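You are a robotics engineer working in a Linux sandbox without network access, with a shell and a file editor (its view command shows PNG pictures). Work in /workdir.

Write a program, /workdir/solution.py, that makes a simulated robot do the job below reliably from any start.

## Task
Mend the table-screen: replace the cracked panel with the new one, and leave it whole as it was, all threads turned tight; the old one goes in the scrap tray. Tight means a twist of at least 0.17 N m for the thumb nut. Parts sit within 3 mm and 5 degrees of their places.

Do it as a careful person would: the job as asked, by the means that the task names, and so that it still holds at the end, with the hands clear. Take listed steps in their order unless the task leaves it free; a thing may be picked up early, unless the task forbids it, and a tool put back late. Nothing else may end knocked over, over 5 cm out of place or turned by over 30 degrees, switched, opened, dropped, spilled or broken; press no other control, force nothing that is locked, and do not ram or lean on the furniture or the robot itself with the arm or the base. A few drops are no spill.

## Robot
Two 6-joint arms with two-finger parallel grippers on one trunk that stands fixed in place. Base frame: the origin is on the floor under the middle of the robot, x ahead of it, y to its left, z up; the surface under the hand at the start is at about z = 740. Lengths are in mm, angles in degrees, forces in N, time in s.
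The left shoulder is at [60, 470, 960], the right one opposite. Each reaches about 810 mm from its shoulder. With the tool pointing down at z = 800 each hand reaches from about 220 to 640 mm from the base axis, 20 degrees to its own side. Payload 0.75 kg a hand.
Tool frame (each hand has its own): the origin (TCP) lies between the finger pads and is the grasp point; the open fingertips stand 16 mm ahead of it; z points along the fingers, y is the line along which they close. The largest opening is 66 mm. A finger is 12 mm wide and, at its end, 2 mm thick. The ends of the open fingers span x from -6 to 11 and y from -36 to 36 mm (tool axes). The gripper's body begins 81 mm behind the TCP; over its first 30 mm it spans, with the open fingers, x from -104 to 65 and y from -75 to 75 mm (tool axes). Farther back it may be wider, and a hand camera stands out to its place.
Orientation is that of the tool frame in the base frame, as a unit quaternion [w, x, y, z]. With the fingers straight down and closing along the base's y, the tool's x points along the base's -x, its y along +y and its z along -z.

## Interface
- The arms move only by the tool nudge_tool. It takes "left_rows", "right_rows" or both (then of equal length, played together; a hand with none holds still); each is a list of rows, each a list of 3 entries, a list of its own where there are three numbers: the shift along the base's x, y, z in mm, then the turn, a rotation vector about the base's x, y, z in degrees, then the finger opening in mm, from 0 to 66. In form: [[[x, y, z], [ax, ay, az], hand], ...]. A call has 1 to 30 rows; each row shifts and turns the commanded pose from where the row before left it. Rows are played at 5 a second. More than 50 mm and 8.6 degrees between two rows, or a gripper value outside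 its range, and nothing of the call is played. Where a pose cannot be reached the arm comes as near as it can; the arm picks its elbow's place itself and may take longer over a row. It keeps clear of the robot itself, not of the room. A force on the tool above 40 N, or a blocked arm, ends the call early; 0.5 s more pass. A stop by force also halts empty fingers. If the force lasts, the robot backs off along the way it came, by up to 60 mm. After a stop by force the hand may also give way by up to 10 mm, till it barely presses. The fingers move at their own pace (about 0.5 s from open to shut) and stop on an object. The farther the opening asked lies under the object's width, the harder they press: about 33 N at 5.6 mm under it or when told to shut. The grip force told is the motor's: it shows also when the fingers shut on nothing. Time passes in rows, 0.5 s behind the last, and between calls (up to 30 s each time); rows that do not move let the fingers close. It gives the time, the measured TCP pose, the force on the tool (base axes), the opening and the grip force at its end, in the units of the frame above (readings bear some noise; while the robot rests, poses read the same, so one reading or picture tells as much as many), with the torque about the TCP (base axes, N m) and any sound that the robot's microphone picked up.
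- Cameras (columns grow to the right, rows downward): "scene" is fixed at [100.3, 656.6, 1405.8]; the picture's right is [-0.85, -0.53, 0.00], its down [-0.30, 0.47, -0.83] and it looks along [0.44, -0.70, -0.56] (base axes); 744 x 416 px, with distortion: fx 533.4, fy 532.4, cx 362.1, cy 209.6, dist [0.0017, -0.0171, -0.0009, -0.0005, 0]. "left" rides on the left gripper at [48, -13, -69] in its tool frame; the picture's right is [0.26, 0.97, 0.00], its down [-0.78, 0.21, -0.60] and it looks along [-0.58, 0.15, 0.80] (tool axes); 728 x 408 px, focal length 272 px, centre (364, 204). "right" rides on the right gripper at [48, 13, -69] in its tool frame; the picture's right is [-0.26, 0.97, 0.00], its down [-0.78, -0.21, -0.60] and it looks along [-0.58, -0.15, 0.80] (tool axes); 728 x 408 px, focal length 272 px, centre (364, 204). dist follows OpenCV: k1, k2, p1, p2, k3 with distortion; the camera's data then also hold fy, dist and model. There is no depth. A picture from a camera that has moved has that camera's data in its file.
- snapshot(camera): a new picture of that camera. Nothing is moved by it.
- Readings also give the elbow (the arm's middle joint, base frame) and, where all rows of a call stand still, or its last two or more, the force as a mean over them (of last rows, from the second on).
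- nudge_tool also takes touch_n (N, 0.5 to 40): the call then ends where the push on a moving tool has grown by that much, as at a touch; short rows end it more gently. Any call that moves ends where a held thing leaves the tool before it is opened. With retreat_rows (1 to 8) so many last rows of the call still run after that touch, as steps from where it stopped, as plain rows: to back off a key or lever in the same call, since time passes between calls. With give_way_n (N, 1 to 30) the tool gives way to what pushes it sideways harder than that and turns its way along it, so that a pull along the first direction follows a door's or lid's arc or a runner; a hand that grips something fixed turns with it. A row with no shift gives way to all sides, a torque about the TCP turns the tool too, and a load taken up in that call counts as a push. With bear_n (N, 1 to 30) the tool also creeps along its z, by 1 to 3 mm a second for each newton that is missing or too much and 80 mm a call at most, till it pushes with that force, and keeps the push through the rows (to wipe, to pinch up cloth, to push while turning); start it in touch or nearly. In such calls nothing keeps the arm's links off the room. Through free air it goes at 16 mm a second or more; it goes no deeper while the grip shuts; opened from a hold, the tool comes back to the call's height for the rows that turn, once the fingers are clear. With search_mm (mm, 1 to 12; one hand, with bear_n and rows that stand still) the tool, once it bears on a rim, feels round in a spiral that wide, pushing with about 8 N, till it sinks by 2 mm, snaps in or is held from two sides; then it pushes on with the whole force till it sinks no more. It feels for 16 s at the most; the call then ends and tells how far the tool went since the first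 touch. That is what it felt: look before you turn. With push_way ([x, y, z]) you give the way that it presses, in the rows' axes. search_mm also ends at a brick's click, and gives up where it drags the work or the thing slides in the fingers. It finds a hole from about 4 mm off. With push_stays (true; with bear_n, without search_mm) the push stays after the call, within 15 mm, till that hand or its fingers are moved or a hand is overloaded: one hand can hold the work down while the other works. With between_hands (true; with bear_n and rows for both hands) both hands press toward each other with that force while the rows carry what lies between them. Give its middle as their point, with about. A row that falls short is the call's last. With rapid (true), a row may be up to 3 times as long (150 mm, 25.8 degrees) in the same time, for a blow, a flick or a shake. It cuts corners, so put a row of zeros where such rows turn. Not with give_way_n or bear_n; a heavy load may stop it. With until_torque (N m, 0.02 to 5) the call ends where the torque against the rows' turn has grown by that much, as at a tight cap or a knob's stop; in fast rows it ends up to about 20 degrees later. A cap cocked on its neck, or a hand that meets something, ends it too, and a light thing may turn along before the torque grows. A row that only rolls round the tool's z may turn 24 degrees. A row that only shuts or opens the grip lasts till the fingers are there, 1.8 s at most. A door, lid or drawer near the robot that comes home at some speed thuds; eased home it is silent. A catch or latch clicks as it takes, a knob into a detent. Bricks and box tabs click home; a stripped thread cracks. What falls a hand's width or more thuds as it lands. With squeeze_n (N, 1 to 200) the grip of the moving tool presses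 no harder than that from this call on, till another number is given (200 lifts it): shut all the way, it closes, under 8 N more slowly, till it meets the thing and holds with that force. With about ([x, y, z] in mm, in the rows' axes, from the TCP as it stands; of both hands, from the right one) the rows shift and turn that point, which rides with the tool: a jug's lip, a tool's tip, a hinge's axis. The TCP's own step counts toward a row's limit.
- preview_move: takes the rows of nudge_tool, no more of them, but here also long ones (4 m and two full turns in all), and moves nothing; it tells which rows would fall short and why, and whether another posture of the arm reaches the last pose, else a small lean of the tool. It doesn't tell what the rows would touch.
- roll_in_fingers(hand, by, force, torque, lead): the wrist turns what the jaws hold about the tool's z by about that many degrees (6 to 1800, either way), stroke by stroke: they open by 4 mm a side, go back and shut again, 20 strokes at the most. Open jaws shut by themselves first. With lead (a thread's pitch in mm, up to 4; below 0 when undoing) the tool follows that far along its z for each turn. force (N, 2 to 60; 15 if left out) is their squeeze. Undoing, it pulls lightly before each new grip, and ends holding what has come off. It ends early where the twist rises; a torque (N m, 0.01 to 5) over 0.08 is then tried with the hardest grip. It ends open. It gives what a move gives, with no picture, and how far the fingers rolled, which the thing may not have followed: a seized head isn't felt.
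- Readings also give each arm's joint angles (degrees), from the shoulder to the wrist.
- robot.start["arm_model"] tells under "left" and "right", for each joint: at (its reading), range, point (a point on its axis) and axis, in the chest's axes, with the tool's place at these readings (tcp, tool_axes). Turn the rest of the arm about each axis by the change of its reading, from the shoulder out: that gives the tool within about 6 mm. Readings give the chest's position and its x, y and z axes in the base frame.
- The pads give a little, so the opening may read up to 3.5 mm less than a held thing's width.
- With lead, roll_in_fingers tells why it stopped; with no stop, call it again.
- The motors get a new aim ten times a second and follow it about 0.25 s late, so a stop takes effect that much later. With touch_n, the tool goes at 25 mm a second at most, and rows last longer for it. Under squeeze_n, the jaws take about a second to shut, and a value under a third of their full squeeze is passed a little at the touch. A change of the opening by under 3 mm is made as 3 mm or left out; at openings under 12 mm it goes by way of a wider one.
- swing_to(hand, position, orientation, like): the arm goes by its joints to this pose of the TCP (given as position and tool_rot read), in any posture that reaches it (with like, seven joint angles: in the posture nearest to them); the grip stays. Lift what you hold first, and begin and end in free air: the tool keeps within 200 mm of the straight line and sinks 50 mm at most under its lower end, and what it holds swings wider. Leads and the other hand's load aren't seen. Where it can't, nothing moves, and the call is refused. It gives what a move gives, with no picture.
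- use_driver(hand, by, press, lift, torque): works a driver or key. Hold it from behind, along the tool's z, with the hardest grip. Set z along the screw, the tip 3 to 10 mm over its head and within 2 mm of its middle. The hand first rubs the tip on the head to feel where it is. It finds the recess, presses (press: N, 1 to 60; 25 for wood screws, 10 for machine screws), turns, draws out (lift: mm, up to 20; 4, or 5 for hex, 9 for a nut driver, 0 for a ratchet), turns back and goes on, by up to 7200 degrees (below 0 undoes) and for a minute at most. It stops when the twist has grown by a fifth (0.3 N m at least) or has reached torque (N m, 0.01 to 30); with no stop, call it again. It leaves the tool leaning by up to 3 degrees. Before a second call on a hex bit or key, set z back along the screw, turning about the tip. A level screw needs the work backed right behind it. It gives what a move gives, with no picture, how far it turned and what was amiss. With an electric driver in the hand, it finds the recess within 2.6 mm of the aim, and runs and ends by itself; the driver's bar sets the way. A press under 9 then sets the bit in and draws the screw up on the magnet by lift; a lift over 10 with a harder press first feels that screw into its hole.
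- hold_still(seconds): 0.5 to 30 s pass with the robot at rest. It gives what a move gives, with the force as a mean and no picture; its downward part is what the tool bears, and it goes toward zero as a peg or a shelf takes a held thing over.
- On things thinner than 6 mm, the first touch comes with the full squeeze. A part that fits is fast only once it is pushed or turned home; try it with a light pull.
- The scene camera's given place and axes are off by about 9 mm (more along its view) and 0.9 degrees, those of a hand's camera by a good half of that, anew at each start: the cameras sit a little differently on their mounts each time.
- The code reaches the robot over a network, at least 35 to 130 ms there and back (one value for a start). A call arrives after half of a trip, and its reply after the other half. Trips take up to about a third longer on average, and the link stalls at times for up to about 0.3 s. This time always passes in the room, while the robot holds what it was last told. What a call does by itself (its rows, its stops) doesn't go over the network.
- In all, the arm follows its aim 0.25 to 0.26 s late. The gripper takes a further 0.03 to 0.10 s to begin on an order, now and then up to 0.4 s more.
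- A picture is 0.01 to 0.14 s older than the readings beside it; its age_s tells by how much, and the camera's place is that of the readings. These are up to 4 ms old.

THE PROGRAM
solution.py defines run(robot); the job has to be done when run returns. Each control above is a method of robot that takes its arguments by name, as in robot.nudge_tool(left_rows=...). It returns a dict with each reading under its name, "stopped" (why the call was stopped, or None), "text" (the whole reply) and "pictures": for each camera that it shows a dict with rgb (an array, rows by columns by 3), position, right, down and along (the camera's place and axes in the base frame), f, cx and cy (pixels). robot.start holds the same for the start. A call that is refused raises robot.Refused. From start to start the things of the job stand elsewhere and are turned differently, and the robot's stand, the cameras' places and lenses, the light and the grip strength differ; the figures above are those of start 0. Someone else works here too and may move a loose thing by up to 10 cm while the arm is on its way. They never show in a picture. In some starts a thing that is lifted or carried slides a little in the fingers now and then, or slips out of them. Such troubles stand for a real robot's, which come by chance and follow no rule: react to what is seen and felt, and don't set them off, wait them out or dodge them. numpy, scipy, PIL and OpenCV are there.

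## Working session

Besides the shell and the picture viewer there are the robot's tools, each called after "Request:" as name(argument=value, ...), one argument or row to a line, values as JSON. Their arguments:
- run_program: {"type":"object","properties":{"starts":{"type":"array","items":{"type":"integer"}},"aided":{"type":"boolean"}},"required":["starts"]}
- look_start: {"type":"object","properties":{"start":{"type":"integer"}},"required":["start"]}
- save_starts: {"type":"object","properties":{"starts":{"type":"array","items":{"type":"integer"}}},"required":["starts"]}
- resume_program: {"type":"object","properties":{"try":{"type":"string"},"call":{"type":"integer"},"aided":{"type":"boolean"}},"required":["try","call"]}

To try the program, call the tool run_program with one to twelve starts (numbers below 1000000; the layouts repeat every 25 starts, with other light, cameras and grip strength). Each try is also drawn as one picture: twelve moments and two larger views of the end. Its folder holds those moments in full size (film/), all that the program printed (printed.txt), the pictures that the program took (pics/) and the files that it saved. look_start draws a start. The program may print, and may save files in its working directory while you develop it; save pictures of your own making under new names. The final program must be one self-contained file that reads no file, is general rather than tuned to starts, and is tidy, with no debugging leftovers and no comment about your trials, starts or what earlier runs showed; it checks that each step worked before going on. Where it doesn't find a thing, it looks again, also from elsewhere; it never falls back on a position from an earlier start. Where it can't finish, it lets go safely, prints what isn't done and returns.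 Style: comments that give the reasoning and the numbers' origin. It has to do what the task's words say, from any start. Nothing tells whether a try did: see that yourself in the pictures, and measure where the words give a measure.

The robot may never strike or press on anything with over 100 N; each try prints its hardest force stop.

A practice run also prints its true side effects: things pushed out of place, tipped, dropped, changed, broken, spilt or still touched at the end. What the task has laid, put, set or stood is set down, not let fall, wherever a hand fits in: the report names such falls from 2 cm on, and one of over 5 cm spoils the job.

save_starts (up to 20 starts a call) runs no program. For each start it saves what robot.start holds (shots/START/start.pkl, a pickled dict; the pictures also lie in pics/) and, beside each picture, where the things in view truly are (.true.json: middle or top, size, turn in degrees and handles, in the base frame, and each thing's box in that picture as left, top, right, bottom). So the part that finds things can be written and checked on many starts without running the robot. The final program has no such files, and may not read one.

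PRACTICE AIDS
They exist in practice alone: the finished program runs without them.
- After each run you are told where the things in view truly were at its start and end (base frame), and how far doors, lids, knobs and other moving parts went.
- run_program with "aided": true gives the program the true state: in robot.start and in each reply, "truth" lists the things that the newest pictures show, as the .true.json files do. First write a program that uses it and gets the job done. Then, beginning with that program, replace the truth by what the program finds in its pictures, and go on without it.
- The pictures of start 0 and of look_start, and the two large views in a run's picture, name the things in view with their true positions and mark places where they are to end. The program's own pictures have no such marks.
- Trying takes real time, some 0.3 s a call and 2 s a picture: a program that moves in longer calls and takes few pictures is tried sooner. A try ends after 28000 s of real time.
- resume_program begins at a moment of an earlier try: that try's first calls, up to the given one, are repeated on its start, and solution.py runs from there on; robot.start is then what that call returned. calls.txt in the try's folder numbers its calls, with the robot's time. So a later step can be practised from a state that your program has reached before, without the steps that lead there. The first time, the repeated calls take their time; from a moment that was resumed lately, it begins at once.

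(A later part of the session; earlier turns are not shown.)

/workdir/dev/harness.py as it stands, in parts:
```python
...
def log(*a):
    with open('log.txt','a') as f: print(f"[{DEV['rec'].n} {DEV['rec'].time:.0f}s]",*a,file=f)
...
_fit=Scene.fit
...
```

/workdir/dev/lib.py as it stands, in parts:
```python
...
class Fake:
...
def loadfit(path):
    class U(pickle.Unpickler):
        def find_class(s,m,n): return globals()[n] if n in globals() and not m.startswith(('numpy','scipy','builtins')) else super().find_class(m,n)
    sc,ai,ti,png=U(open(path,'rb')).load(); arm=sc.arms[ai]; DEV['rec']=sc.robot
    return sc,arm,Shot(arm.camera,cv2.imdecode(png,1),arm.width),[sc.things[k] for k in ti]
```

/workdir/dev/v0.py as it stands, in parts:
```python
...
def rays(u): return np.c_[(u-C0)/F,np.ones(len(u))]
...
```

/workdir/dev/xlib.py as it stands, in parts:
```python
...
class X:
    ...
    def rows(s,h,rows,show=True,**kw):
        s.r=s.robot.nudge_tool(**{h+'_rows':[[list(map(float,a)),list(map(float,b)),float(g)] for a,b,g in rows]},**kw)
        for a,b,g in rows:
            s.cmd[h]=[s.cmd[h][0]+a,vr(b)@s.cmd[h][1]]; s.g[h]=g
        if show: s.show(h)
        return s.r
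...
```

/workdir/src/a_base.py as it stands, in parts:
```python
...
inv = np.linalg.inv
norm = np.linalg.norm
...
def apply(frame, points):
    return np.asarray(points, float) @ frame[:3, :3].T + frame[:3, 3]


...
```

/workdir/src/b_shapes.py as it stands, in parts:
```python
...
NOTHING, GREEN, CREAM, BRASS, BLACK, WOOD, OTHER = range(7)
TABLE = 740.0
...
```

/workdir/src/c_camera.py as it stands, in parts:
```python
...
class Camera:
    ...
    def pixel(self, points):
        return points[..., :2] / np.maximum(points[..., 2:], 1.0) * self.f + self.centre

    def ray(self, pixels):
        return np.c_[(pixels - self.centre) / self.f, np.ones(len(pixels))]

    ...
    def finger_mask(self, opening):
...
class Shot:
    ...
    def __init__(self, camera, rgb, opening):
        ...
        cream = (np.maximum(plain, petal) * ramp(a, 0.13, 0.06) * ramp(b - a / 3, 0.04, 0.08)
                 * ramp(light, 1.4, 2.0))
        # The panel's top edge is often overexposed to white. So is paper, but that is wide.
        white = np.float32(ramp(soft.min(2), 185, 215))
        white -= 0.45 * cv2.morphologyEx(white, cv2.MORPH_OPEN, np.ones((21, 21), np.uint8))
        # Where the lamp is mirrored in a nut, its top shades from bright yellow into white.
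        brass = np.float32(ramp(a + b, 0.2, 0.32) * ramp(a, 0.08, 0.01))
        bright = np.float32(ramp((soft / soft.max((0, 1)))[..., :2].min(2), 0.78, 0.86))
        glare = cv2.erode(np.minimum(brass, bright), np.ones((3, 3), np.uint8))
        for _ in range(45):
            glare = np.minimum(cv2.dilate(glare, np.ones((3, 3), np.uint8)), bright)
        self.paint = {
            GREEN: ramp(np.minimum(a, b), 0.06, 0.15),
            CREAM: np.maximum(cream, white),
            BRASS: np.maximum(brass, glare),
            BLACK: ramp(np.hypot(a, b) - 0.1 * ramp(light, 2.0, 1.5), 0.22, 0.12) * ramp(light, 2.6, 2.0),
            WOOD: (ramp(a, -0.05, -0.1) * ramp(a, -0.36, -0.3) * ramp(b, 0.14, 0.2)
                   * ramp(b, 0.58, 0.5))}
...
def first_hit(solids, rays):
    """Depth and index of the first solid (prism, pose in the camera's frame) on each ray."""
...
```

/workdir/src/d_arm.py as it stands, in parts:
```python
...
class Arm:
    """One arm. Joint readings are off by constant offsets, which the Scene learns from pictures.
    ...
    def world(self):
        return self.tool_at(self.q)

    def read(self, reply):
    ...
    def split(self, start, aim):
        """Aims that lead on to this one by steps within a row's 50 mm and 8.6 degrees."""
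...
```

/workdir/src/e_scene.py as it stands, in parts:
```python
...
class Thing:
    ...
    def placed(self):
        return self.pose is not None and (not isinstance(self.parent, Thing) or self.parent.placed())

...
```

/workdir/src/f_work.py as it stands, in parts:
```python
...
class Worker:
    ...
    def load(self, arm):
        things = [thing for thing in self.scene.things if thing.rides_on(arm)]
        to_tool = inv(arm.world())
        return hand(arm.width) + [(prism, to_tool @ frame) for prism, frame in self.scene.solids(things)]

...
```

```bash
cd /workdir; sed -n 330,630p src/g_job.py; cat dev/harness.py dev/e7.py dev/build.sh dev/ll.sh dev/showfit.py dev/lib.py
```

```text
        The panel's far edge is set on the tray's floor. Then the fingers open, its near edge
        lies on the lower one, and that takes it down and slips out so low over the floor.
        """
        tray = self.tray.world()
        side = tray @ upright(0, 0, 0, 90 * np.sign(tray[:3, 1] @ (arm.shoulder - tray[:3, 3])))
        foot, outward = side @ pose((-71, 0, TRAY_FLOOR + 3)), side[:3, 0]
        tool = self.bring(arm, foot @ pose(axes=turn([0, 90 - slope, 0])) @ flip)
        tips = apply(inv(foot) @ tool, FINGERTIP + np.outer([1, -1], [0, RAIL_OPEN / 2, 0]))
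        x, _, z = tips[tips[:, 2].argmin()]
        down = (np.sqrt((PANEL_HIGH - 8) ** 2 - low ** 2) - x) * outward + (low - z) * UP
        # On the way the hand gives up its lean within the panel's plane, so that it gets lower.
        lean = np.degrees(np.arctan(tool[2, 0] / tool[2, 2]))
        steps = [(0, 0, 0), (0.5, 0, 0), (1, 0, 0), (1, 20, 0), (1, 22, 20), (1, 26, 60)]
        return [shifted(tool, down * part + outward * out + UP * up) @ pose(FINGERTIP, turn([0, lean * part, 0]))
                @ pose(-FINGERTIP) for part, out, up in steps]

    def scrap_old(self, arm):
        tray, old = self.tray, self.old
        obstacles = self.obstacles(arm, tray) + [(prism, tray.world()) for prism in tray.shape[1:]]
        for manner in product(range(18, 50, 6), range(35, 71, 5), (np.eye(4), HALF_TURN)):
            way = self.laying(arm, *manner)
            if (all(room(tool, hand(RAIL_OPEN), obstacles) > 6 for tool in way)
                    and all(arm.posture(tool) is not None for tool in way + [shifted(way[0], UP * 50)])):
                break
        else:
            raise Trouble("the hand has no room over the scrap tray")
        log('laying', manner[:2], [round(room(tool, hand(44), obstacles)) for tool in way])
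        self.travel(arm, shifted(way[0], UP * 50))
        self.scene.loosen(tray, on_table(2, 1))
        log('tray seen', self.scene.look(arm, tray))
        way = self.laying(arm, *manner)
        arm.line(way[0], 40, learn=False)
        log('foot', short(inv(tray.world()) @ old.world()))
        self.scene.put(old, tray, inv(tray.world()) @ self.lying(old.world()), [8, 0.3, 0.3, 0.5, 8, 8])
        arm.grip(RAIL_OPEN)
        for tool in (way[2], way[3], way[5]):
            arm.line(tool, 40, learn=False)
        self.locate(arm, tray)
        log('lies', short(old.pose), self.scene.shares[old])

    @staticmethod
    def lying(leaning):
        """The pose of a leaning panel when it has sunk flat about its lower edge."""
        flat = leaning[:3, 2] * [1, 1, 0]
        flat /= norm(flat)
        face = UP * np.sign(leaning[2, 0])
        return pose((*leaning[:2, 3], TABLE + TRAY_FLOOR + 3), np.c_[face, np.cross(flat, face), flat])

    def fetch(self, thing, grips, opening, width, entry):
        """Pick up the new panel or the rail, by a grip with which the hand can also set it in."""
        self.locate(self.by_nearness(thing.world()[:3, 3])[0], thing)
        where, seat = thing.world(), self.stand.world() @ self.seats[thing]
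        options = []
        for flip in (np.eye(4), HALF_TURN):
            places = [where, shifted(where, UP * 60), seat @ flip, shifted(seat, UP * (entry + 14)) @ flip]
            with suppress(Trouble):
                arm, grip = self.choose(thing, grips, places, opening)
                roll = arm.posture(where @ grip)[5] - arm.posture(seat @ flip @ grip)[5]
                options.append((arm.stretch(where @ grip) + 3 * tilt_of(grip) + abs(roll) / 10, arm, grip))
        if not options:
            raise Trouble(f"no grip on the {thing.name} is within reach")
        _, arm, grip = min(options, key=lambda option: option[0])
        self.reach_round(arm, thing, grip, opening, (60,))
        self.clasp(arm, thing, width)
        if self.holder.parent is thing:
            self.scene.hand_over(self.holder, None, on_table(3, 2))
        self.take(arm, thing, grip)
        self.rise(arm, 45, 30)
        return arm

    def seat_for(self, arm, thing):
        """The thing's seat, turned whichever way round the hand reaches better."""
        seats = [self.seats[thing] @ flip for flip in (np.eye(4), HALF_TURN)]
        return min(seats, key=lambda seat: arm.stretch(self.bring(arm, self.stand.world() @ seat)))

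    def watch(self, arm, thing, seat):
        """Have the other hand's camera look on from two sides while this one sets a thing in."""
        helper, stand = self.other(arm), self.stand
        down = self.bring(arm, stand.world() @ seat)
        keep_out = [(prism, down) for prism in gripper_shape(RAIL_OPEN)]
        target = apply(stand.world(), (0, 0, POST_TOP + 10))
        self.scene.loosen(stand, on_table(2, 1))
        self.scene.loosen(thing, [3, 3, 1, 1, 2, 2])
        if self.face(helper, target, yaw_of(stand.world()) + 15 * arm.side, 30, 250, keep_out):
            self.scene.look(helper, thing, stand)
        if not self.face(helper, target, yaw_of(stand.world()) + 65 * arm.side, 30, 250, keep_out):
            raise Trouble(f"the {helper.name} arm finds no place to look from")
        self.see(helper, thing, stand)

    def miss(self, thing, seat):
        """How far a thing is from its seat, in the screen's axes."""
        return between(seat, inv(self.stand.world()) @ thing.world())

    def set_in(self, arm, entry):
        """Lower the held rail or panel into its seat, which it first meets at this height over it."""
        thing, stand, helper = self.held(arm), self.stand, self.other(arm)
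        seat = self.seat_for(arm, thing)

        def over(height):
            return self.bring(arm, stand.world() @ shifted(seat, UP * height))

        def height_seen(shift):
            self.scene.loosen(thing, [1, 1, 0.5, 0.3, 0.5, 0.5])
            self.scene.loosen(stand, on_table(shift, shift / 2))
            self.see(helper, thing, stand)
            log('seen', self.miss(thing, seat))
            return self.miss(thing, seat)[5]

        self.make_way(arm)
        self.travel(arm, over(entry + 14))
        self.watch(arm, thing, seat)
        for _ in range(6):
            arm.settle(over(entry + 5), 0.8, 3)
            height_seen(0.3)
            arm.settle(over(entry + 5), 0.6, 4)
            log('settled', self.miss(thing, seat))
            arm.line(over(entry - 7), 12, learn=False)
            if height_seen(0.7) < entry - 3:
                break
        else:
            raise Trouble(f"the {thing.name} doesn't go in")
        for depth in (2, 10, 20):
            arm.line(over(-depth), 30, learn=False)
            if height_seen(2) < 1.5:
                break
        else:
            raise Trouble(f"the {thing.name} sticks half way in")
        arm.relax()
        arm.grip(RAIL_OPEN)
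        self.scene.put(thing, stand, seat, [0.3, 0.3, 0.3, 0.4, 0.6, 1])
        self.rise(arm, 50)
        self.see(helper, stand)
        log('free', self.miss(thing, seat))

    # -- nuts, going on --

    def fetch_nut(self, nut):
        arm = self.nut_arm(nut)
        self.locate(arm, nut, 220)
        where = nut.pose = upright(*nut.pose[:3, 3], 0)
        grips = [upright(0, 0, 0, yaw) @ NUT_GRIP for yaw in (0, 45, -45, 90, -90, 135, -135, 180)]
        arm, grip = self.choose(nut, grips, [where, shifted(where, UP * 60)], RAIL_OPEN, [arm])
        self.reach_round(arm, nut, grip, RAIL_OPEN, (45, 20))
        self.clasp(arm, nut, NUT_WIDE)
        self.take(arm, nut, grip)
        nut.pose = pose(nut.pose[:3, 3], inv(NUT_GRIP)[:3, :3])
        self.rise(arm, 40)

    def start_nut(self, arm):
        """Slip the held nut over the tip of its stud, and give it a first turn under light pressure."""
        nut, stand = self.held(arm), self.stand

        def over(height):
            place = apply(stand.world() @ self.seats[nut], UP * (height - RAIL_TOP))
            return self.bring(arm, upright(*place, yaw_of(nut.world())))

        self.make_way(arm)
        self.travel(arm, self.over_stud(nut))
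        self.scene.loosen(stand, on_table(2, 1))
        self.scene.loosen(nut, [1, 1, 0, 1, 1, 1])
        self.see(arm, nut, stand)
        arm.roll(-arm.spin * STROKE)
        self.see(arm, nut, stand)
        for attempt in range(6):
            arm.settle(over(STUD_TOP + 4), 0.8, 2)
            self.see(arm, nut, stand)
            log('hover', self.miss(nut, self.seats[nut]))
            arm.settle(over(STUD_TOP + 4), 0.5, 4)
            log('settled', self.miss(nut, self.seats[nut]))
            arm.line(over(NUT_FREE - 5), 12, learn=False, ease=False)
            log('lowered', self.miss(nut, self.seats[nut]))
            self.scene.loosen(stand, on_table(0.7, 0.5))
            self.scene.loosen(nut, [1, 1, 0, 0.3, 0.3, 1])
            self.see(arm, nut, stand)
            log('seen', self.miss(nut, self.seats[nut]))
            if self.nut_height(nut) < STUD_TOP - 3:
                break
        else:
            raise Trouble(f"the {nut.name} doesn't go onto its stud")
        self.scene.put(nut, stand, shifted(self.seats[nut], UP * (NUT_FREE - RAIL_TOP)), [0.1, 0.1, 0.1, 0.3, 0.3, 2])
        for _ in range(4):
            arm.roll(arm.spin * STROKE)
            arm.relax()
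            self.wind_back(arm, nut, arm.spin)
            log('started', self.nut_height(nut))
            if self.nut_height(nut) < NUT_FREE - 1.2:
                self.back_off(arm, 25)
                return
            self.clasp(arm, nut, NUT_WIDE, 12)
            arm.line(shifted(arm.world(), -UP * 6), 20, learn=False, ease=False)
        raise Trouble(f"the {nut.name} doesn't take its thread")

    def tighten(self, nut):
        """Screw a nut down with the hand of its own side, while the other hand holds the screen.

        Left to itself, the light screen spins round on the table at 0.13 N m.
        """
        arm = self.arms[self.nuts.index(nut)]
        helper, way = self.other(arm), arm.spin
        self.slide_screen(self.place_for_screen(lambda: arm.stretch(self.over_stud(nut)) < REACH - 8), [helper])
        self.reach_round(arm, nut, NUT_GRIP, NUT_OPEN, (22,))
        for count in range(10):
            self.wind_back(arm, nut, way)
            log('stroke', count, '%.2f' % self.nut_height(nut), short(self.stand.world()))
            if self.nut_height(nut) > RAIL_TOP + 1.7:
                self.clasp(arm, nut, NUT_WIDE, 12)
                arm.roll(way * STROKE)
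            elif self.turn_home(arm, nut):
                break
        else:
            raise Trouble(f"the {nut.name} doesn't get tight")
        arm.relax()
        arm.grip(NUT_OPEN)
        self.see(arm, nut)
        log('tight at', self.nut_height(nut))
        if self.nut_height(nut) > RAIL_TOP + 2:
            raise Trouble(f"the {nut.name} is tight before it is down")
        self.tight.add(nut)
        self.back_off(arm, 22)
        self.leave(helper)

    def turn_home(self, arm, nut):
        """One stroke, step by step, with a look at the twist after each. True if the nut got tight.

        Once the nut bears on the rail, the twist grows by up to 0.02 N m a degree.
        """
        self.clasp(arm, nut, NUT_WIDE)
        last, step = 0.0, 3.0
        while arm.spin * arm.aim[5] + step < STROKE:
            arm.roll(arm.aim[5] + arm.spin * step)
            twist = abs(arm.twist)
            if twist > 0.1: log('twist %.3f q7 %.1f w %.1f' % (arm.twist, arm.q[5], arm.width), truth('thumb nut'))
            if min(twist, last) > TIGHT - 0.03 and twist + last > 2 * TIGHT:
                return True
            last, step = twist, np.clip((TIGHT - twist) / 0.022, 1.5, 2 * step)
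        return False

    # -- the order of the work --

    def next_step(self):
        """What is due now, judged by where the parts are: a method and its arguments, or None."""
        stand, rail, old, new = self.stand, self.rail, self.old, self.new
        if not self.surveyed:
            return self.survey,
        for arm in self.arms:
            thing = self.held(arm)
            if thing is old:
                return self.scrap_old, arm
            if thing is new:
                return self.set_in, arm, PANEL_OUT
            if thing is rail and new.parent is stand:
                return self.set_in, arm, RAIL_OUT
            if thing in self.nuts and new.parent is rail.parent is stand:
                return self.start_nut, arm
            if thing is not None:
                return self.park, arm
        whole = all(thing.parent is stand for thing in (new, rail, *self.nuts))
        if not whole and self.strain() > REACH - 1:
            return self.draw_near,
        if old.parent is stand:
            for nut in self.nuts:
                if nut.parent is stand:
                    return (self.draw_near,) if self.parking_plan() is None else (self.unscrew, nut)
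            return (self.lift_rail,) if rail.parent is stand else (self.pull_old,)
        if new.parent is not stand:
            return self.fetch, new, PANEL_GRIPS, PANEL_OPEN, PANEL_WIDE, PANEL_OUT
        if rail.parent is not stand:
            return self.fetch, rail, RAIL_GRIPS, RAIL_OPEN, RAIL_WIDE, RAIL_OUT
        for nut in self.nuts:
            if nut.parent is not stand:
                return self.fetch_nut, nut
        # The nut that is nearer to its own arm comes first: the screen may have to slide for the other.
        for arm, nut in sorted(zip(self.arms, self.nuts), key=lambda pair: pair[0].stretch(self.over_stud(pair[1]))):
            if nut not in self.tight:
                return self.tighten, nut
        away = between(self.screen_home, stand.world())
        if norm(away[3:]) > 25 or norm(away[:3]) > 10:
            return self.move_screen, self.screen_home
        return None

    def recover(self):
        """After a trouble: stop pushing, and open each hand that has nothing to carry."""
        for arm in self.arms:
            thing = self.held(arm)
            arm.relax()
            if thing is self.stand:
                with suppress(Trouble):
                    self.leave(arm)
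            elif thing is not None and arm.width < 1.5:
                self.scene.put(thing, None, upright(*thing.world()[:2, 3], TABLE, 0), on_table(30, 30))
                raise SystemError('dropped ' + thing.name)
            if self.held(arm) is None:
                arm.grip(RAIL_OPEN)
# ---- development harness ----
import pickle, time, os, sys
np.set_printoptions(precision=2,suppress=True,linewidth=220)
class Rec:
    def __init__(s,robot,n=0): s.r=robot; s.start=robot.start; s.Refused=robot.Refused; s.n=n; s.time=robot.start.get('time',0); s.truth=robot.start.get('truth')
    def __getattr__(s,name):
        if name.startswith('_') or name=='r': raise AttributeError(name)
        def call(**k):
            s.n+=1; r=getattr(s.r,name)(**k); s.time=r.get('time',s.time); s.last=r
            if r.get('truth'): s.truth=r['truth']
            CALLS.append((s.n,name,{a:b for a,b in k.items()},{a:b for a,b in r.items() if a not in('pictures','text','truth')},[l for l in r['text'].split('\n') if not l.startswith(('left','right','time:','chest'))]))
            return r
        return call
    def __getstate__(s): return dict(n=s.n,time=s.time)
    def __setstate__(s,d): s.__dict__.update(d)
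AB={'left thumb nut':'nutL','right thumb nut':'nutR','cracked panel':'old','new panel':'new','scrap tray':'tray'}
CALLS=[]; LAGS=[]; DEV={}
def log(*a):
    with open('log.txt','a') as f: print(f"[{DEV['rec'].n} {DEV['rec'].time:.0f}s]",*a,file=f)
def short(M): return f"({M[0,3]:.1f},{M[1,3]:.1f},{M[2,3]:.1f}|{' '.join('%.1f'%v for v in turn_of(M[:3,:3]))})"
def truth(name):
    t=DEV['rec'].truth or []; t=t if isinstance(t,list) else t['things']
    return [(x['centre'],x.get('yaw'),x.get('tilt')) for x in t if x['name']==name and 'centre' in x]
def overlay(scene,arm,shot,things,text=''):
    im=np.uint8(shot.rgb).copy(); o,own=scene.outline(arm,shot,things)
    if len(own):
        way,found=shot.find_edges(o,2)
        for p,w,f in zip(o.pixels,way,found): cv2.circle(im,tuple(np.int32(p*16)),14,(0,0,255) if f and abs(w)<1.2 else (255,0,0),-1,cv2.LINE_AA,4)
    cv2.putText(im,text,(4,400),0,.42,(255,255,0),1,cv2.LINE_AA); return im
_fit=Scene.fit
def fit_logged(self,arm,shot,things,*a,**k):
    n=DEV['rec'].n; DEV['k']=DEV.get('k',0)+1; tag=f"{n:04d}_{DEV['k']%100:02d}{arm.name[0]}"
    if DEV.get('dump',True):
        keep=self.__dict__.pop('shot',None)
        pickle.dump((self,self.arms.index(arm),[self.things.index(t) for t in things],cv2.imencode('.png',np.uint8(shot.rgb))[1]),open(f'L{tag}.pkl','wb'))
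        self.shot=keep
    t=time.process_time(); sh=_fit(self,arm,shot,things,*a,**k)
    txt=('%.2f ' if sh else 'FAIL %.2f ')%self.share+' '.join(f"{AB.get(t.name,t.name)}:{v:.2f}/{self.seen[t]:.0f}" for t,v in self.shares.items() if self.seen[t]>0)
    if DEV.get('verbose',True): log('  fit',arm.name[0],txt,f's{self.surprise:.1f}',*[f'{AB.get(t.name,t.name)}{short(t.pose)}' for t in things if not isinstance(t.parent,Thing)])
    cv2.imwrite(f'L{tag}.jpg',overlay(self,arm,shot,things,tag+' '+txt)[...,::-1],[1,88]); return sh
Scene.fit=fit_logged
_follow=Arm.follow
def follow_logged(self,path,*a,**k):
    _follow(self,path,*a,**k)
    if DEV.get('moves'): log('  move',self.name[0],len(path),'miss',between(self.tool_at(path[-1]),self.world()))
Arm.follow=follow_logged
def finish(): pickle.dump((CALLS,LAGS),open('calls.pkl','wb'))
def checkpoint(obj,name):
    sc=getattr(obj,'scene',obj); keep=sc.__dict__.pop('shot',None)
    pickle.dump(obj,open(f'ck_{name}.pkl','wb')); sc.shot=keep; log('CHECKPOINT',name)
def restore(robot,path):
    class U(pickle.Unpickler):
        def find_class(s,m,n): return globals()[n] if n in globals() and not m.startswith(('numpy','scipy','builtins')) else super().find_class(m,n)
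    obj=U(open(path,'rb')).load(); rec=getattr(obj,'scene',obj).robot
    if robot is not None: rec.r=robot; rec.start=robot.start; rec.Refused=robot.Refused; rec.truth=robot.start.get('truth')
    DEV['rec']=rec; return obj
def register():
    import types
    m=sys.modules['solmod']=types.ModuleType('solmod')
    for n,c in list(globals().items()):
        if isinstance(c,type) and c.__module__==__name__: c.__module__='solmod'; setattr(m,n,c)
def run(robot):
    register()
    try: exp(robot)
    except Exception as e:
        import traceback; log(traceback.format_exc()); print('CRASH',repr(e)[:150])
    finally: finish()

def report(job,*names):
    log('EST',*[f"{t.name}{short(t.world())}" for t in job.scene.things if t.placed() and t.name in names])
def report(job):
    log('EST',*[f"{AB.get(t.name,t.name)}{short(t.world())}" for t in job.scene.things if t.placed() and t.parent is None and t.name not in('leaflet','holder')])
def begin(robot):
    if robot.start.get('time',0)>0:
        job=restore(robot,open('/workdir/dev/resume.txt').read().strip())
    else:
        robot=DEV['rec']=Rec(robot); job=Job(robot); job.calibrate()
    return job
def exp(robot):
    job=begin(robot); troubles=0
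    for k in range(60):
        try:
            step=job.next_step()
            if step is None: print('done'); break
            checkpoint(job,f"{DEV['rec'].n}"); log('STEP',step[0].__name__,*[getattr(a,'name','') for a in step[1:]])
            step[0](*step[1:])
        except (Trouble,robot.Refused) as e:
            log('TROUBLE',e); print('TROUBLE',e); troubles+=1; checkpoint(job,f"{DEV['rec'].n}t")
            if troubles>4: break
            job.recover()
    for arm in job.arms: job.retire(arm)
    report(job)
#!/bin/bash
# dev build: library + harness + experiment
cd /workdir; cat src/*.py dev/harness.py $1 > solution.py; python3 -m py_compile solution.py
#!/bin/bash
# ll.sh start [n]: tail of newest log, without routine lines
cd /workdir; d=$(ls -d runs/*_start$1 | tail -1); echo $d; grep -v "^  File\|^    \|CHECKP" $d/log.txt | cut -c1-170 | grep -v "stroke [1-5]\|fit . \(0.[89]\|1.0\)" | tail -${2:-40}
exec(open('/workdir/dev/lib.py').read())
# usage: showfit.py paint zoom files...
paint=globals()[sys.argv[1]]; rows=[]
DEV['verbose']=False; DEV['dump']=False; os.chdir('/tmp')
for f in sys.argv[2:]:
    sc,arm,shot,things=loadfit(f if f[0]=='/' else '/workdir/'+f)
    sh=_fit(sc,arm,shot,things); print(f,'%.2f'%sc.share,{AB.get(t.name,t.name):(round(v,2),round(sc.seen[t])) for t,v in sc.shares.items()})
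    rows.append(np.hstack([overlay(sc,arm,shot,things,f[-30:])[...,::-1],cv2.cvtColor(np.uint8(255*shot.paint[paint]),cv2.COLOR_GRAY2BGR)]))
cv2.imwrite('/tmp/g.png',np.vstack(rows))
import sys,glob,pickle,types
exec(''.join(open(f).read() for f in sorted(glob.glob('/workdir/src/*.py')))+open('/workdir/dev/harness.py').read(),globals())
class Fake:
    def __init__(s,n): s.start=pickle.load(open(f'/workdir/shots/{n}/start.pkl','rb')); s.Refused=Exception
def loadfit(path):
    class U(pickle.Unpickler):
        def find_class(s,m,n): return globals()[n] if n in globals() and not m.startswith(('numpy','scipy','builtins')) else super().find_class(m,n)
    sc,ai,ti,png=U(open(path,'rb')).load(); arm=sc.arms[ai]; DEV['rec']=sc.robot
    return sc,arm,Shot(arm.camera,cv2.imdecode(png,1),arm.width),[sc.things[k] for k in ti]
```

```bash
cd /workdir; cat /tmp/fails; ls runs | tail -20; OMP_NUM_THREADS=1 python3 dev/showfit.py BRASS runs/033_start2/L0120_21l.pkl runs/033_start15/L0094_20l.pkl runs/033_start15/L0158_31r.pkl
```

```text
/workdir/runs/033_start2/L0120_21l.jpg /workdir/runs/033_start5/L0218_41r.jpg /workdir/runs/033_start5/L0232_44l.jpg /workdir/runs/033_start5/L0250_47r.jpg /workdir/runs/033_start15/L0028_07l.jpg /workdir/runs/033_start15/L0030_08l.jpg /workdir/runs/033_start15/L0094_20l.jpg /workdir/runs/033_start15/L0158_31r.jpg /workdir/runs/033_start15/L0210_42l.jpg /workdir/runs/033_start15/L0219_44l.jpg /workdir/runs/033_start15/L0228_46l.jpg021_start0
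021_start1
021_start3
022_start0
023_start0
024_start0
025_start0
026_start0
027_start0
028_start0
029_start0
030_start0
031_start0
032_start0
033_start1
033_start11
033_start15
033_start2
033_start3
033_start5
runs/033_start2/L0120_21l.pkl 0.26 {'nutL': (np.float64(0.26), 32)}
runs/033_start15/L0094_20l.pkl 0.33 {'nutL': (np.float64(0.33), 36)}
runs/033_start15/L0158_31r.pkl 0.31 {'nutR': (np.float64(0.31), 35)}
```

View /tmp/g.png

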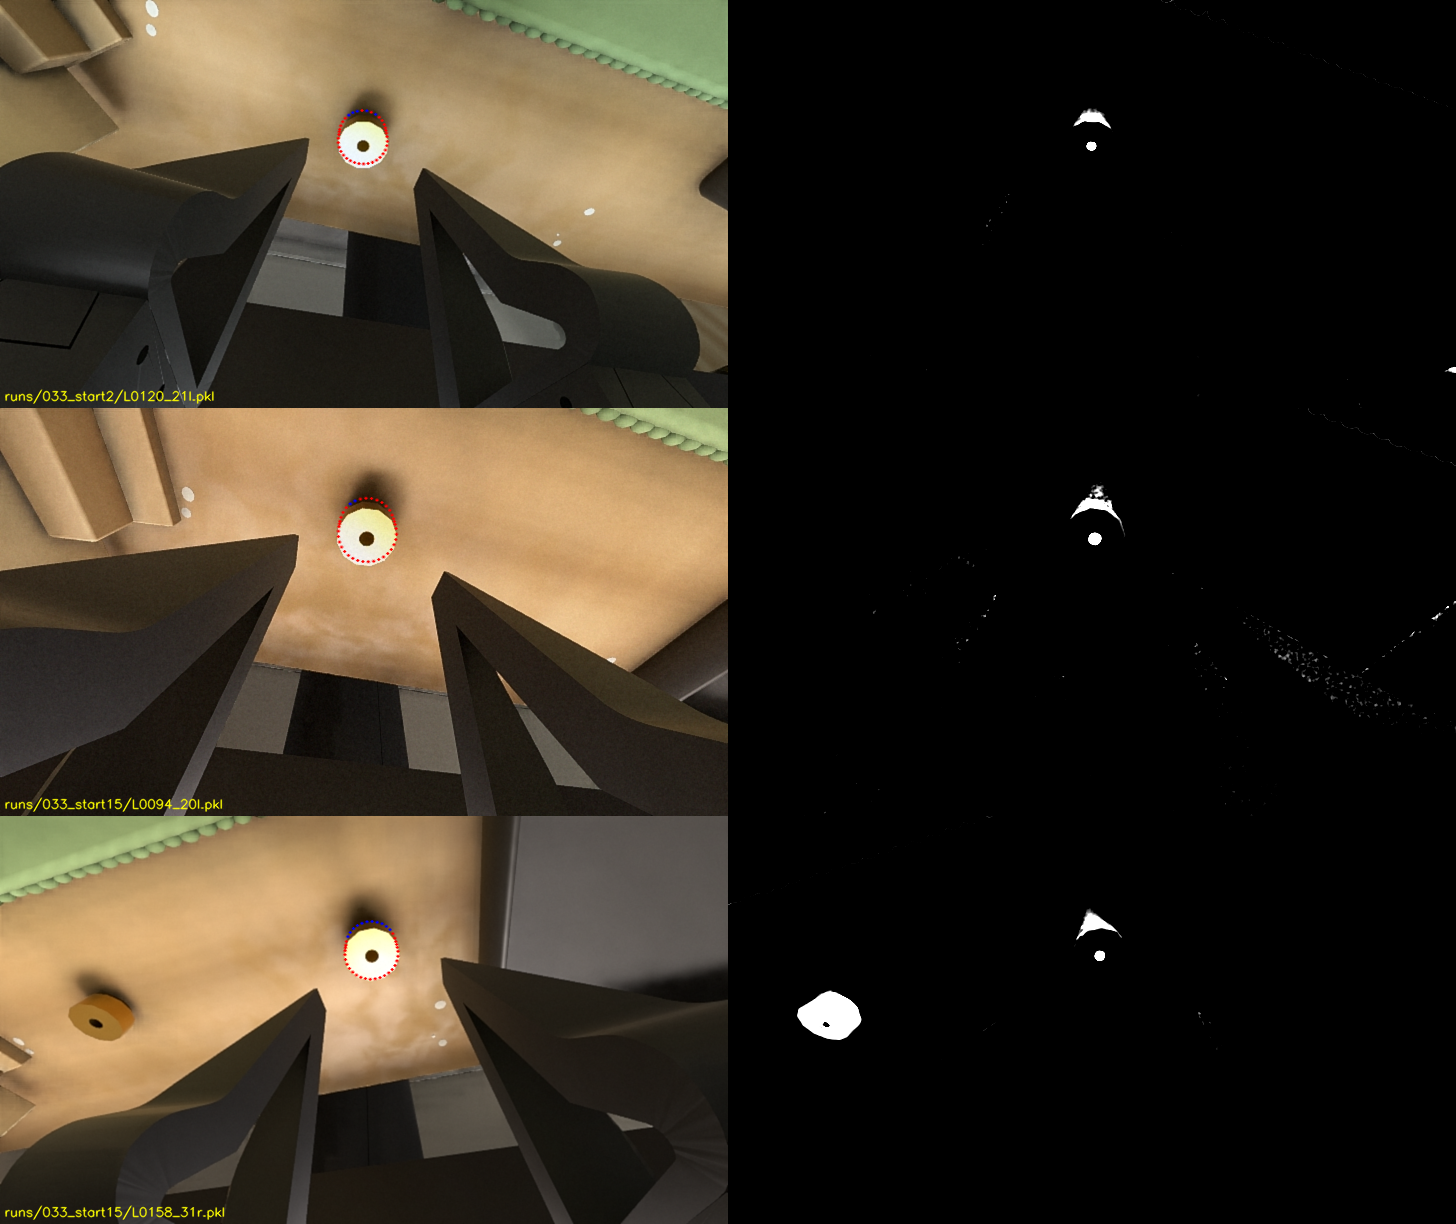

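```bash
cd /workdir; python3 - <<'E'
import re
p='src/c_camera.py'; s=open(p).read()
s=s.replace("""        glare = cv2.erode(np.minimum(brass, bright), np.ones((3, 3), np.uint8))
""","""        glare = np.minimum(cv2.dilate(cv2.erode(brass, np.ones((3, 3), np.uint8)), np.ones((11, 11), np.uint8)), bright)
""")
open(p,'w').write(s)
E
OMP_NUM_THREADS=1 python3 dev/showfit.py BRASS runs/033_start2/L0120_21l.pkl runs/033_start15/L0094_20l.pkl runs/033_start15/L0158_31r.pkl; cp /tmp/g.png /tmp/g1.png
OMP_NUM_THREADS=1 python3 dev/showfit.py CREAM runs/033_start15/L0210_42l.pkl runs/033_start5/L0232_44l.pkl runs/033_start5/L0250_47r.pkl
```

```text
runs/033_start2/L0120_21l.pkl 0.87 {'nutL': (np.float64(0.87), 32)}
runs/033_start15/L0094_20l.pkl 0.92 {'nutL': (np.float64(0.92), 36)}
runs/033_start15/L0158_31r.pkl 0.89 {'nutR': (np.float64(0.89), 35)}
runs/033_start15/L0210_42l.pkl 0.41 {'new': (np.float64(0.41), 34), 'holder': (np.float64(0.0), 0)}
runs/033_start5/L0232_44l.pkl 0.60 {'new': (np.float64(0.6), 47), 'holder': (np.float64(0.0), 0)}
runs/033_start5/L0250_47r.pkl 0.57 {'new': (np.float64(0.22), 63), 'screen': (np.float64(0.87), 73)}
```

View /tmp/g.png

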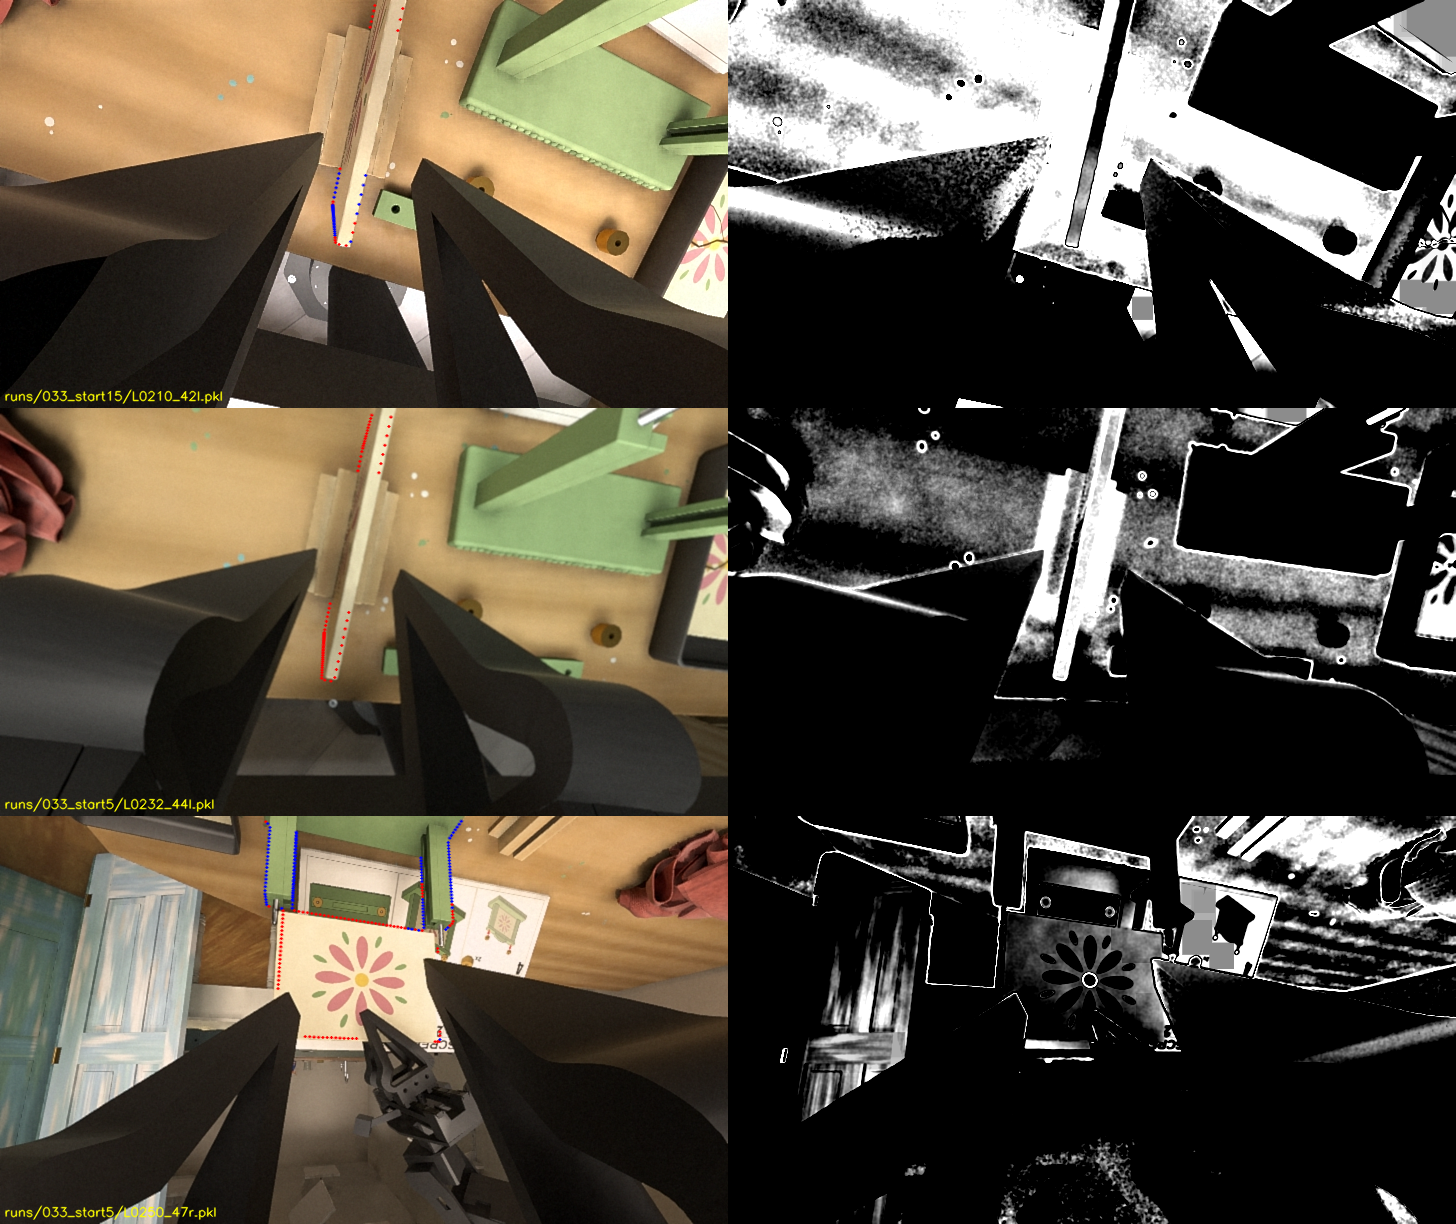

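```bash
cd /workdir; cat > dev/casts.py <<'E'
exec(open('/workdir/dev/lib.py').read())
DEV['verbose']=False; DEV['dump']=False
def ab(c): c=np.asarray(c,float); return np.array([np.log(c[1]/c[0]),np.log(c[1]/c[2]),c[1]])
out={}
for d in sys.argv[1:]:
  for f in sorted(glob.glob(d+'/L*.pkl')):
    sc,arm,shot,things=loadfit(f)
    if not _fit(sc,arm,shot,things): ok=False
    else: ok=True
    soft=cv2.GaussianBlur(shot.rgb,(0,0),0.8)+6
    grey=soft[(cv2.erode(shot.mask,np.ones((25,25),np.uint8))>0)&(soft.mean(2)<95)]
    eye=inv(arm.world()@arm.camera.mount)
    solids=[(p,eye@fr) for p,fr in sc.solids([t for t in sc.things if t.name!='leaflet'],[o for o in sc.arms if o is not arm])]
    v,u=np.mgrid[4:404:6,4:724:6]; px=np.c_[u.ravel(),v.ravel()].astype(float); rays=arm.camera.ray(px)
    dep,idx=first_hit(solids,rays); paints=np.array([p.paint for p,_ in solids]+[NOTHING])[idx]
    W=inv(eye); dirs=rays@W[:3,:3].T; t=(TABLE-W[2,3])/np.minimum(dirs[:,2],-1e-3); P=W[:3,3]+dirs*t[:,None]
    st=sc.things[0].world()[:3,3] if sc.things[0].placed() else np.array([440,50,0])
    tab=(idx<0)&(P[:,0]>st[0]-170)&(P[:,0]<st[0]+20)&(np.abs(P[:,1]-st[1]-50)<300)&(P[:,0]>290)
    free=shot.free(px); col=soft[v.ravel(),u.ravel()]
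    row=[ab(np.median(grey,0))]
    for m in (paints==GREEN,tab,paints==CREAM):
        m=m&free
        row.append(ab(np.median(col[m],0)) if m.sum()>25 else np.full(3,np.nan))
    out.setdefault((d[-8:],arm.name),[]).append((f[-12:-4],ok,np.array(row)))
pickle.dump(out,open('/tmp/casts.pkl','wb'))
for k,v in out.items():
    A=np.array([r[2] for r in v]); print(k,len(v))
    for i,n in enumerate(['grey','green','table','cream']):
        print('   ',n,*['[%s]'%' '.join(('%.2f' if j<2 else '%.0f')%x for x in np.nanpercentile(A[:,i,j],[5,50,95])) for j in range(3)])
E
OMP_NUM_THREADS=1 python3 dev/casts.py runs/033_start{5,15,2,3} 2>&1 | grep -v Warn
```

```text
('3_start5', 'right') 55
    grey [-0.17 -0.14 -0.10] [0.12 0.21 0.26] [31 36 56]
    green [0.05 0.08 0.10] [0.42 0.45 0.54] [72 127 171]
    table [-0.27 -0.25 -0.22] [0.39 0.44 0.45] [110 147 168]
    cream [-0.24 -0.16 -0.05] [0.17 0.27 0.40] [73 170 246]
('3_start5', 'left') 43
    grey [-0.08 -0.07 -0.02] [0.07 0.14 0.19] [28 36 56]
    green [0.12 0.15 0.18] [0.38 0.41 0.50] [71 103 178]
    table [-0.20 -0.17 -0.16] [0.36 0.37 0.42] [116 148 168]
    cream [-0.15 -0.10 -0.05] [0.17 0.30 0.35] [65 118 229]
('_start15', 'left') 23
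    grey [-0.16 -0.12 -0.10] [0.06 0.16 0.22] [30 44 53]
    green [0.05 0.08 0.09] [0.36 0.40 0.49] [77 165 201]
    table [-0.25 -0.25 -0.22] [0.35 0.38 0.41] [132 163 178]
    cream [-0.22 -0.17 -0.07] [0.18 0.31 0.37] [86 143 227]
('_start15', 'right') 23
    grey [-0.11 -0.09 -0.07] [0.06 0.10 0.19] [35 43 60]
    green [0.07 0.10 0.11] [0.39 0.41 0.44] [80 151 177]
    table [-0.23 -0.22 -0.21] [0.34 0.37 0.41] [129 152 176]
    cream [-0.22 -0.17 -0.08] [0.13 0.31 0.34] [75 125 233]
('3_start2', 'right') 21
    grey [-0.09 -0.07 -0.05] [0.06 0.09 0.17] [36 45 59]
    green [0.11 0.13 0.13] [0.38 0.39 0.41] [92 117 182]
    table [-0.22 -0.19 -0.18] [0.30 0.34 0.39] [147 179 200]
    cream [-0.20 -0.12 -0.07] [0.17 0.31 0.38] [92 132 228]
('3_start2', 'left') 18
    grey [-0.02 -0.01 0.01] [0.03 0.08 0.10] [31 37 47]
    green [0.16 0.17 0.20] [0.34 0.35 0.45] [76 119 167]
    table [-0.16 -0.15 -0.14] [0.29 0.29 0.34] [149 168 184]
    cream [-0.16 -0.11 -0.05] [0.12 0.28 0.35] [83 131 187]
('3_start3', 'right') 43
    grey [-0.02 -0.00 0.01] [0.04 0.06 0.12] [33 43 56]
    green [0.15 0.17 0.19] [0.37 0.39 0.44] [86 129 170]
    table [-0.19 -0.16 -0.12] [0.36 0.40 0.41] [117 141 172]
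    cream [-0.28 -0.08 -0.01] [0.05 0.19 0.32] [88 167 230]
('3_start3', 'left') 30
    grey [-0.05 -0.04 -0.02] [0.05 0.10 0.14] [39 47 63]
    green [0.14 0.15 0.17] [0.36 0.39 0.46] [117 169 218]
    table [-0.19 -0.17 -0.16] [0.33 0.37 0.40] [157 173 208]
    cream [-0.22 -0.07 -0.01] [0.07 0.21 0.29] [118 202 258]
```

```bash
cd /workdir; cat > dev/pix.py <<'E'
exec(open('/workdir/dev/lib.py').read())
DEV['verbose']=False; DEV['dump']=False
# labelled pixels, relative to the table's colour in the start picture
def table_ref(arm,rgb):
    soft=cv2.GaussianBlur(rgb.astype(np.float32),(0,0),2)+6
    x,y=np.meshgrid(np.arange(290,430,5.),np.arange(-150,300,5.)); P=np.c_[x.ravel(),y.ravel(),np.full(x.size,TABLE)]
    px=arm.camera.pixel(apply(inv(arm.world()@arm.camera.mount),P)); m=arm.camera.finger_mask(66)
    ok=((px>4)&(px<arm.camera.size-5)).all(1); px=np.int32(px[ok]); px=px[m[px[:,1],px[:,0]]==0]
    c=soft[px[:,1],px[:,0]]; f=np.log(c[:,1:2]/c[:,[0,2]])
    near=norm(f[:,None]-f[None,::7],axis=2)<0.04; k=near.sum(0).argmax()
    return np.median(c[near[:,k]],0),near[:,k].mean(),len(c)
data={}
for d in sys.argv[1:]:
  n=int(d.split('start')[1]); fk=Fake(n); refs={}
  for name in('left','right'):
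    arm=Arm(fk,name); refs[name],sh,cnt=table_ref(arm,fk.start['pictures'][name]['rgb']); c=refs[name]; print(d,name,c,np.log(c[1]/c[[0,2]]),sh,cnt)
  for f in sorted(glob.glob(d+'/L*.pkl')):
    sc,arm,shot,things=loadfit(f)
    if not _fit(sc,arm,shot,things): continue
    soft=cv2.GaussianBlur(shot.rgb,(0,0),0.8)+6
    eye=inv(arm.world()@arm.camera.mount)
    solids=[(p,eye@fr) for p,fr in sc.solids([t for t in sc.things if t.name!='leaflet'],[o for o in sc.arms if o is not arm])]
    v,u=np.mgrid[4:404:4,4:724:4]; px=np.c_[u.ravel(),v.ravel()].astype(float); rays=arm.camera.ray(px)
    dep,idx=first_hit(solids,rays); paints=np.array([p.paint for p,_ in solids]+[NOTHING])[idx]
    W=inv(eye); dirs=rays@W[:3,:3].T; t=(TABLE-W[2,3])/np.minimum(dirs[:,2],-1e-3); P=W[:3,3]+dirs*t[:,None]
    st=sc.things[0].world()[:3,3] if sc.things[0].placed() else np.array([440,50,0])
    tab=(idx<0)&(P[:,0]>st[0]-170)&(P[:,0]<st[0]+20)&(np.abs(P[:,1]-st[1])<150)&(P[:,0]>290)
    paints[tab]=WOOD; lab=paints.reshape(v.shape); core=cv2.erode(np.uint8(lab),np.ones((3,3)))==cv2.dilate(np.uint8(lab),np.ones((3,3)))
    free=shot.free(px)&core.ravel(); col=soft[v.ravel(),u.ravel()]/refs[arm.name]
    F=np.c_[np.log(col[:,1]/col[:,0]),np.log(col[:,1]/col[:,2]),np.log(col[:,1])]
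    for p in (GREEN,CREAM,BRASS,BLACK,WOOD):
        m=np.flatnonzero(free&(paints==p))
        if len(m)>10: data.setdefault(p,[]).append(F[np.random.choice(m,300)])
pickle.dump({k:np.concatenate(v) for k,v in data.items()},open('/tmp/pix.pkl','wb'))
E
cat > dev/pixplot.py <<'E'
import pickle,numpy as np,cv2
D=pickle.load(open('/tmp/pix.pkl','rb')); names={1:'green',2:'cream',3:'brass',4:'black',5:'wood'}
rng=[(-0.5,0.5),(-0.6,0.9),(-2,0.8)]; rows=[]
for (i,j) in((0,1),(0,2),(1,2)):
    row=[]
    for k in sorted(D):
        H,_,_=np.histogram2d(D[k][:,j],D[k][:,i],bins=100,range=[rng[j],rng[i]])
        im=cv2.applyColorMap(np.uint8(255*np.log1p(H)/np.log1p(H.max())),cv2.COLORMAP_INFERNO)[::-1]; im=cv2.resize(im,(300,300),interpolation=cv2.INTER_NEAREST)
        for x in np.arange(-2,1,0.1 if i==0 else 0.2):
            X=int((x-rng[i][0])/np.ptp(rng[i])*300); 
            if 0<=X<300: im[::3 if abs(x)>1e-6 else 1,X]=(120,120,120); cv2.putText(im,'%d'%round(x*10),(X,296),0,.3,(255,255,255))
        for y in np.arange(-2,1,0.2 if j==1 else 0.4):
            Y=300-int((y-rng[j][0])/np.ptp(rng[j])*300)
            if 0<=Y<300: im[Y,::3 if abs(y)>1e-6 else 1]=(120,120,120); cv2.putText(im,'%.1f'%y,(2,Y),0,.3,(255,255,255))
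        cv2.putText(im,f"{names[k]} x={'abL'[i]} y={'abL'[j]}",(60,14),0,.45,(0,255,0)); row.append(im)
    rows.append(np.hstack(row))
cv2.imwrite('/tmp/g.png',np.vstack(rows))
E
OMP_NUM_THREADS=1 python3 dev/pix.py runs/033_start{5,15,2,3,1,11} runs/030_start0 2>&1 | grep -v Warn; python3 dev/pixplot.py
```

```text
runs/033_start5 left [145.26 119.28  79.03] [-0.2   0.41] 0.5728709394205443 2278
runs/033_start5 right [188.79 146.33  92.92] [-0.25  0.45] 0.6583824768323505 2374
runs/033_start15 left [194.21 151.39 101.87] [-0.25  0.4 ] 0.6236363636363637 2200
runs/033_start15 right [197.26 156.7  103.89] [-0.23  0.41] 0.578623391158366 1787
runs/033_start2 left [190.54 162.73 116.44] [-0.16  0.33] 0.5965983427823811 2293
runs/033_start2 right [197.99 159.43 109.44] [-0.22  0.38] 0.5650887573964497 2366
runs/033_start3 left [182.31 151.14 101.75] [-0.19  0.4 ] 0.6097228532485234 2201
runs/033_start3 right [170.   143.96  96.79] [-0.17  0.4 ] 0.5858823529411765 1700
runs/033_start1 left [177.43 143.78  95.37] [-0.21  0.41] 0.8463187991422445 1399
runs/033_start1 right [210.67 161.85 103.13] [-0.26  0.45] 0.728421052631579 2375
runs/033_start11 left [179.13 151.48  99.19] [-0.17  0.42] 0.4724540901502504 2396
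runs/033_start11 right [170.49 154.91 108.9 ] [-0.1   0.35] 0.41437755698421974 1711
runs/030_start0 left [149.12 127.18  89.37] [-0.16  0.35] 0.4100486223662885 2468
runs/030_start0 right [170.07 141.12 100.23] [-0.19  0.34] 0.5882002383790227 1678
```

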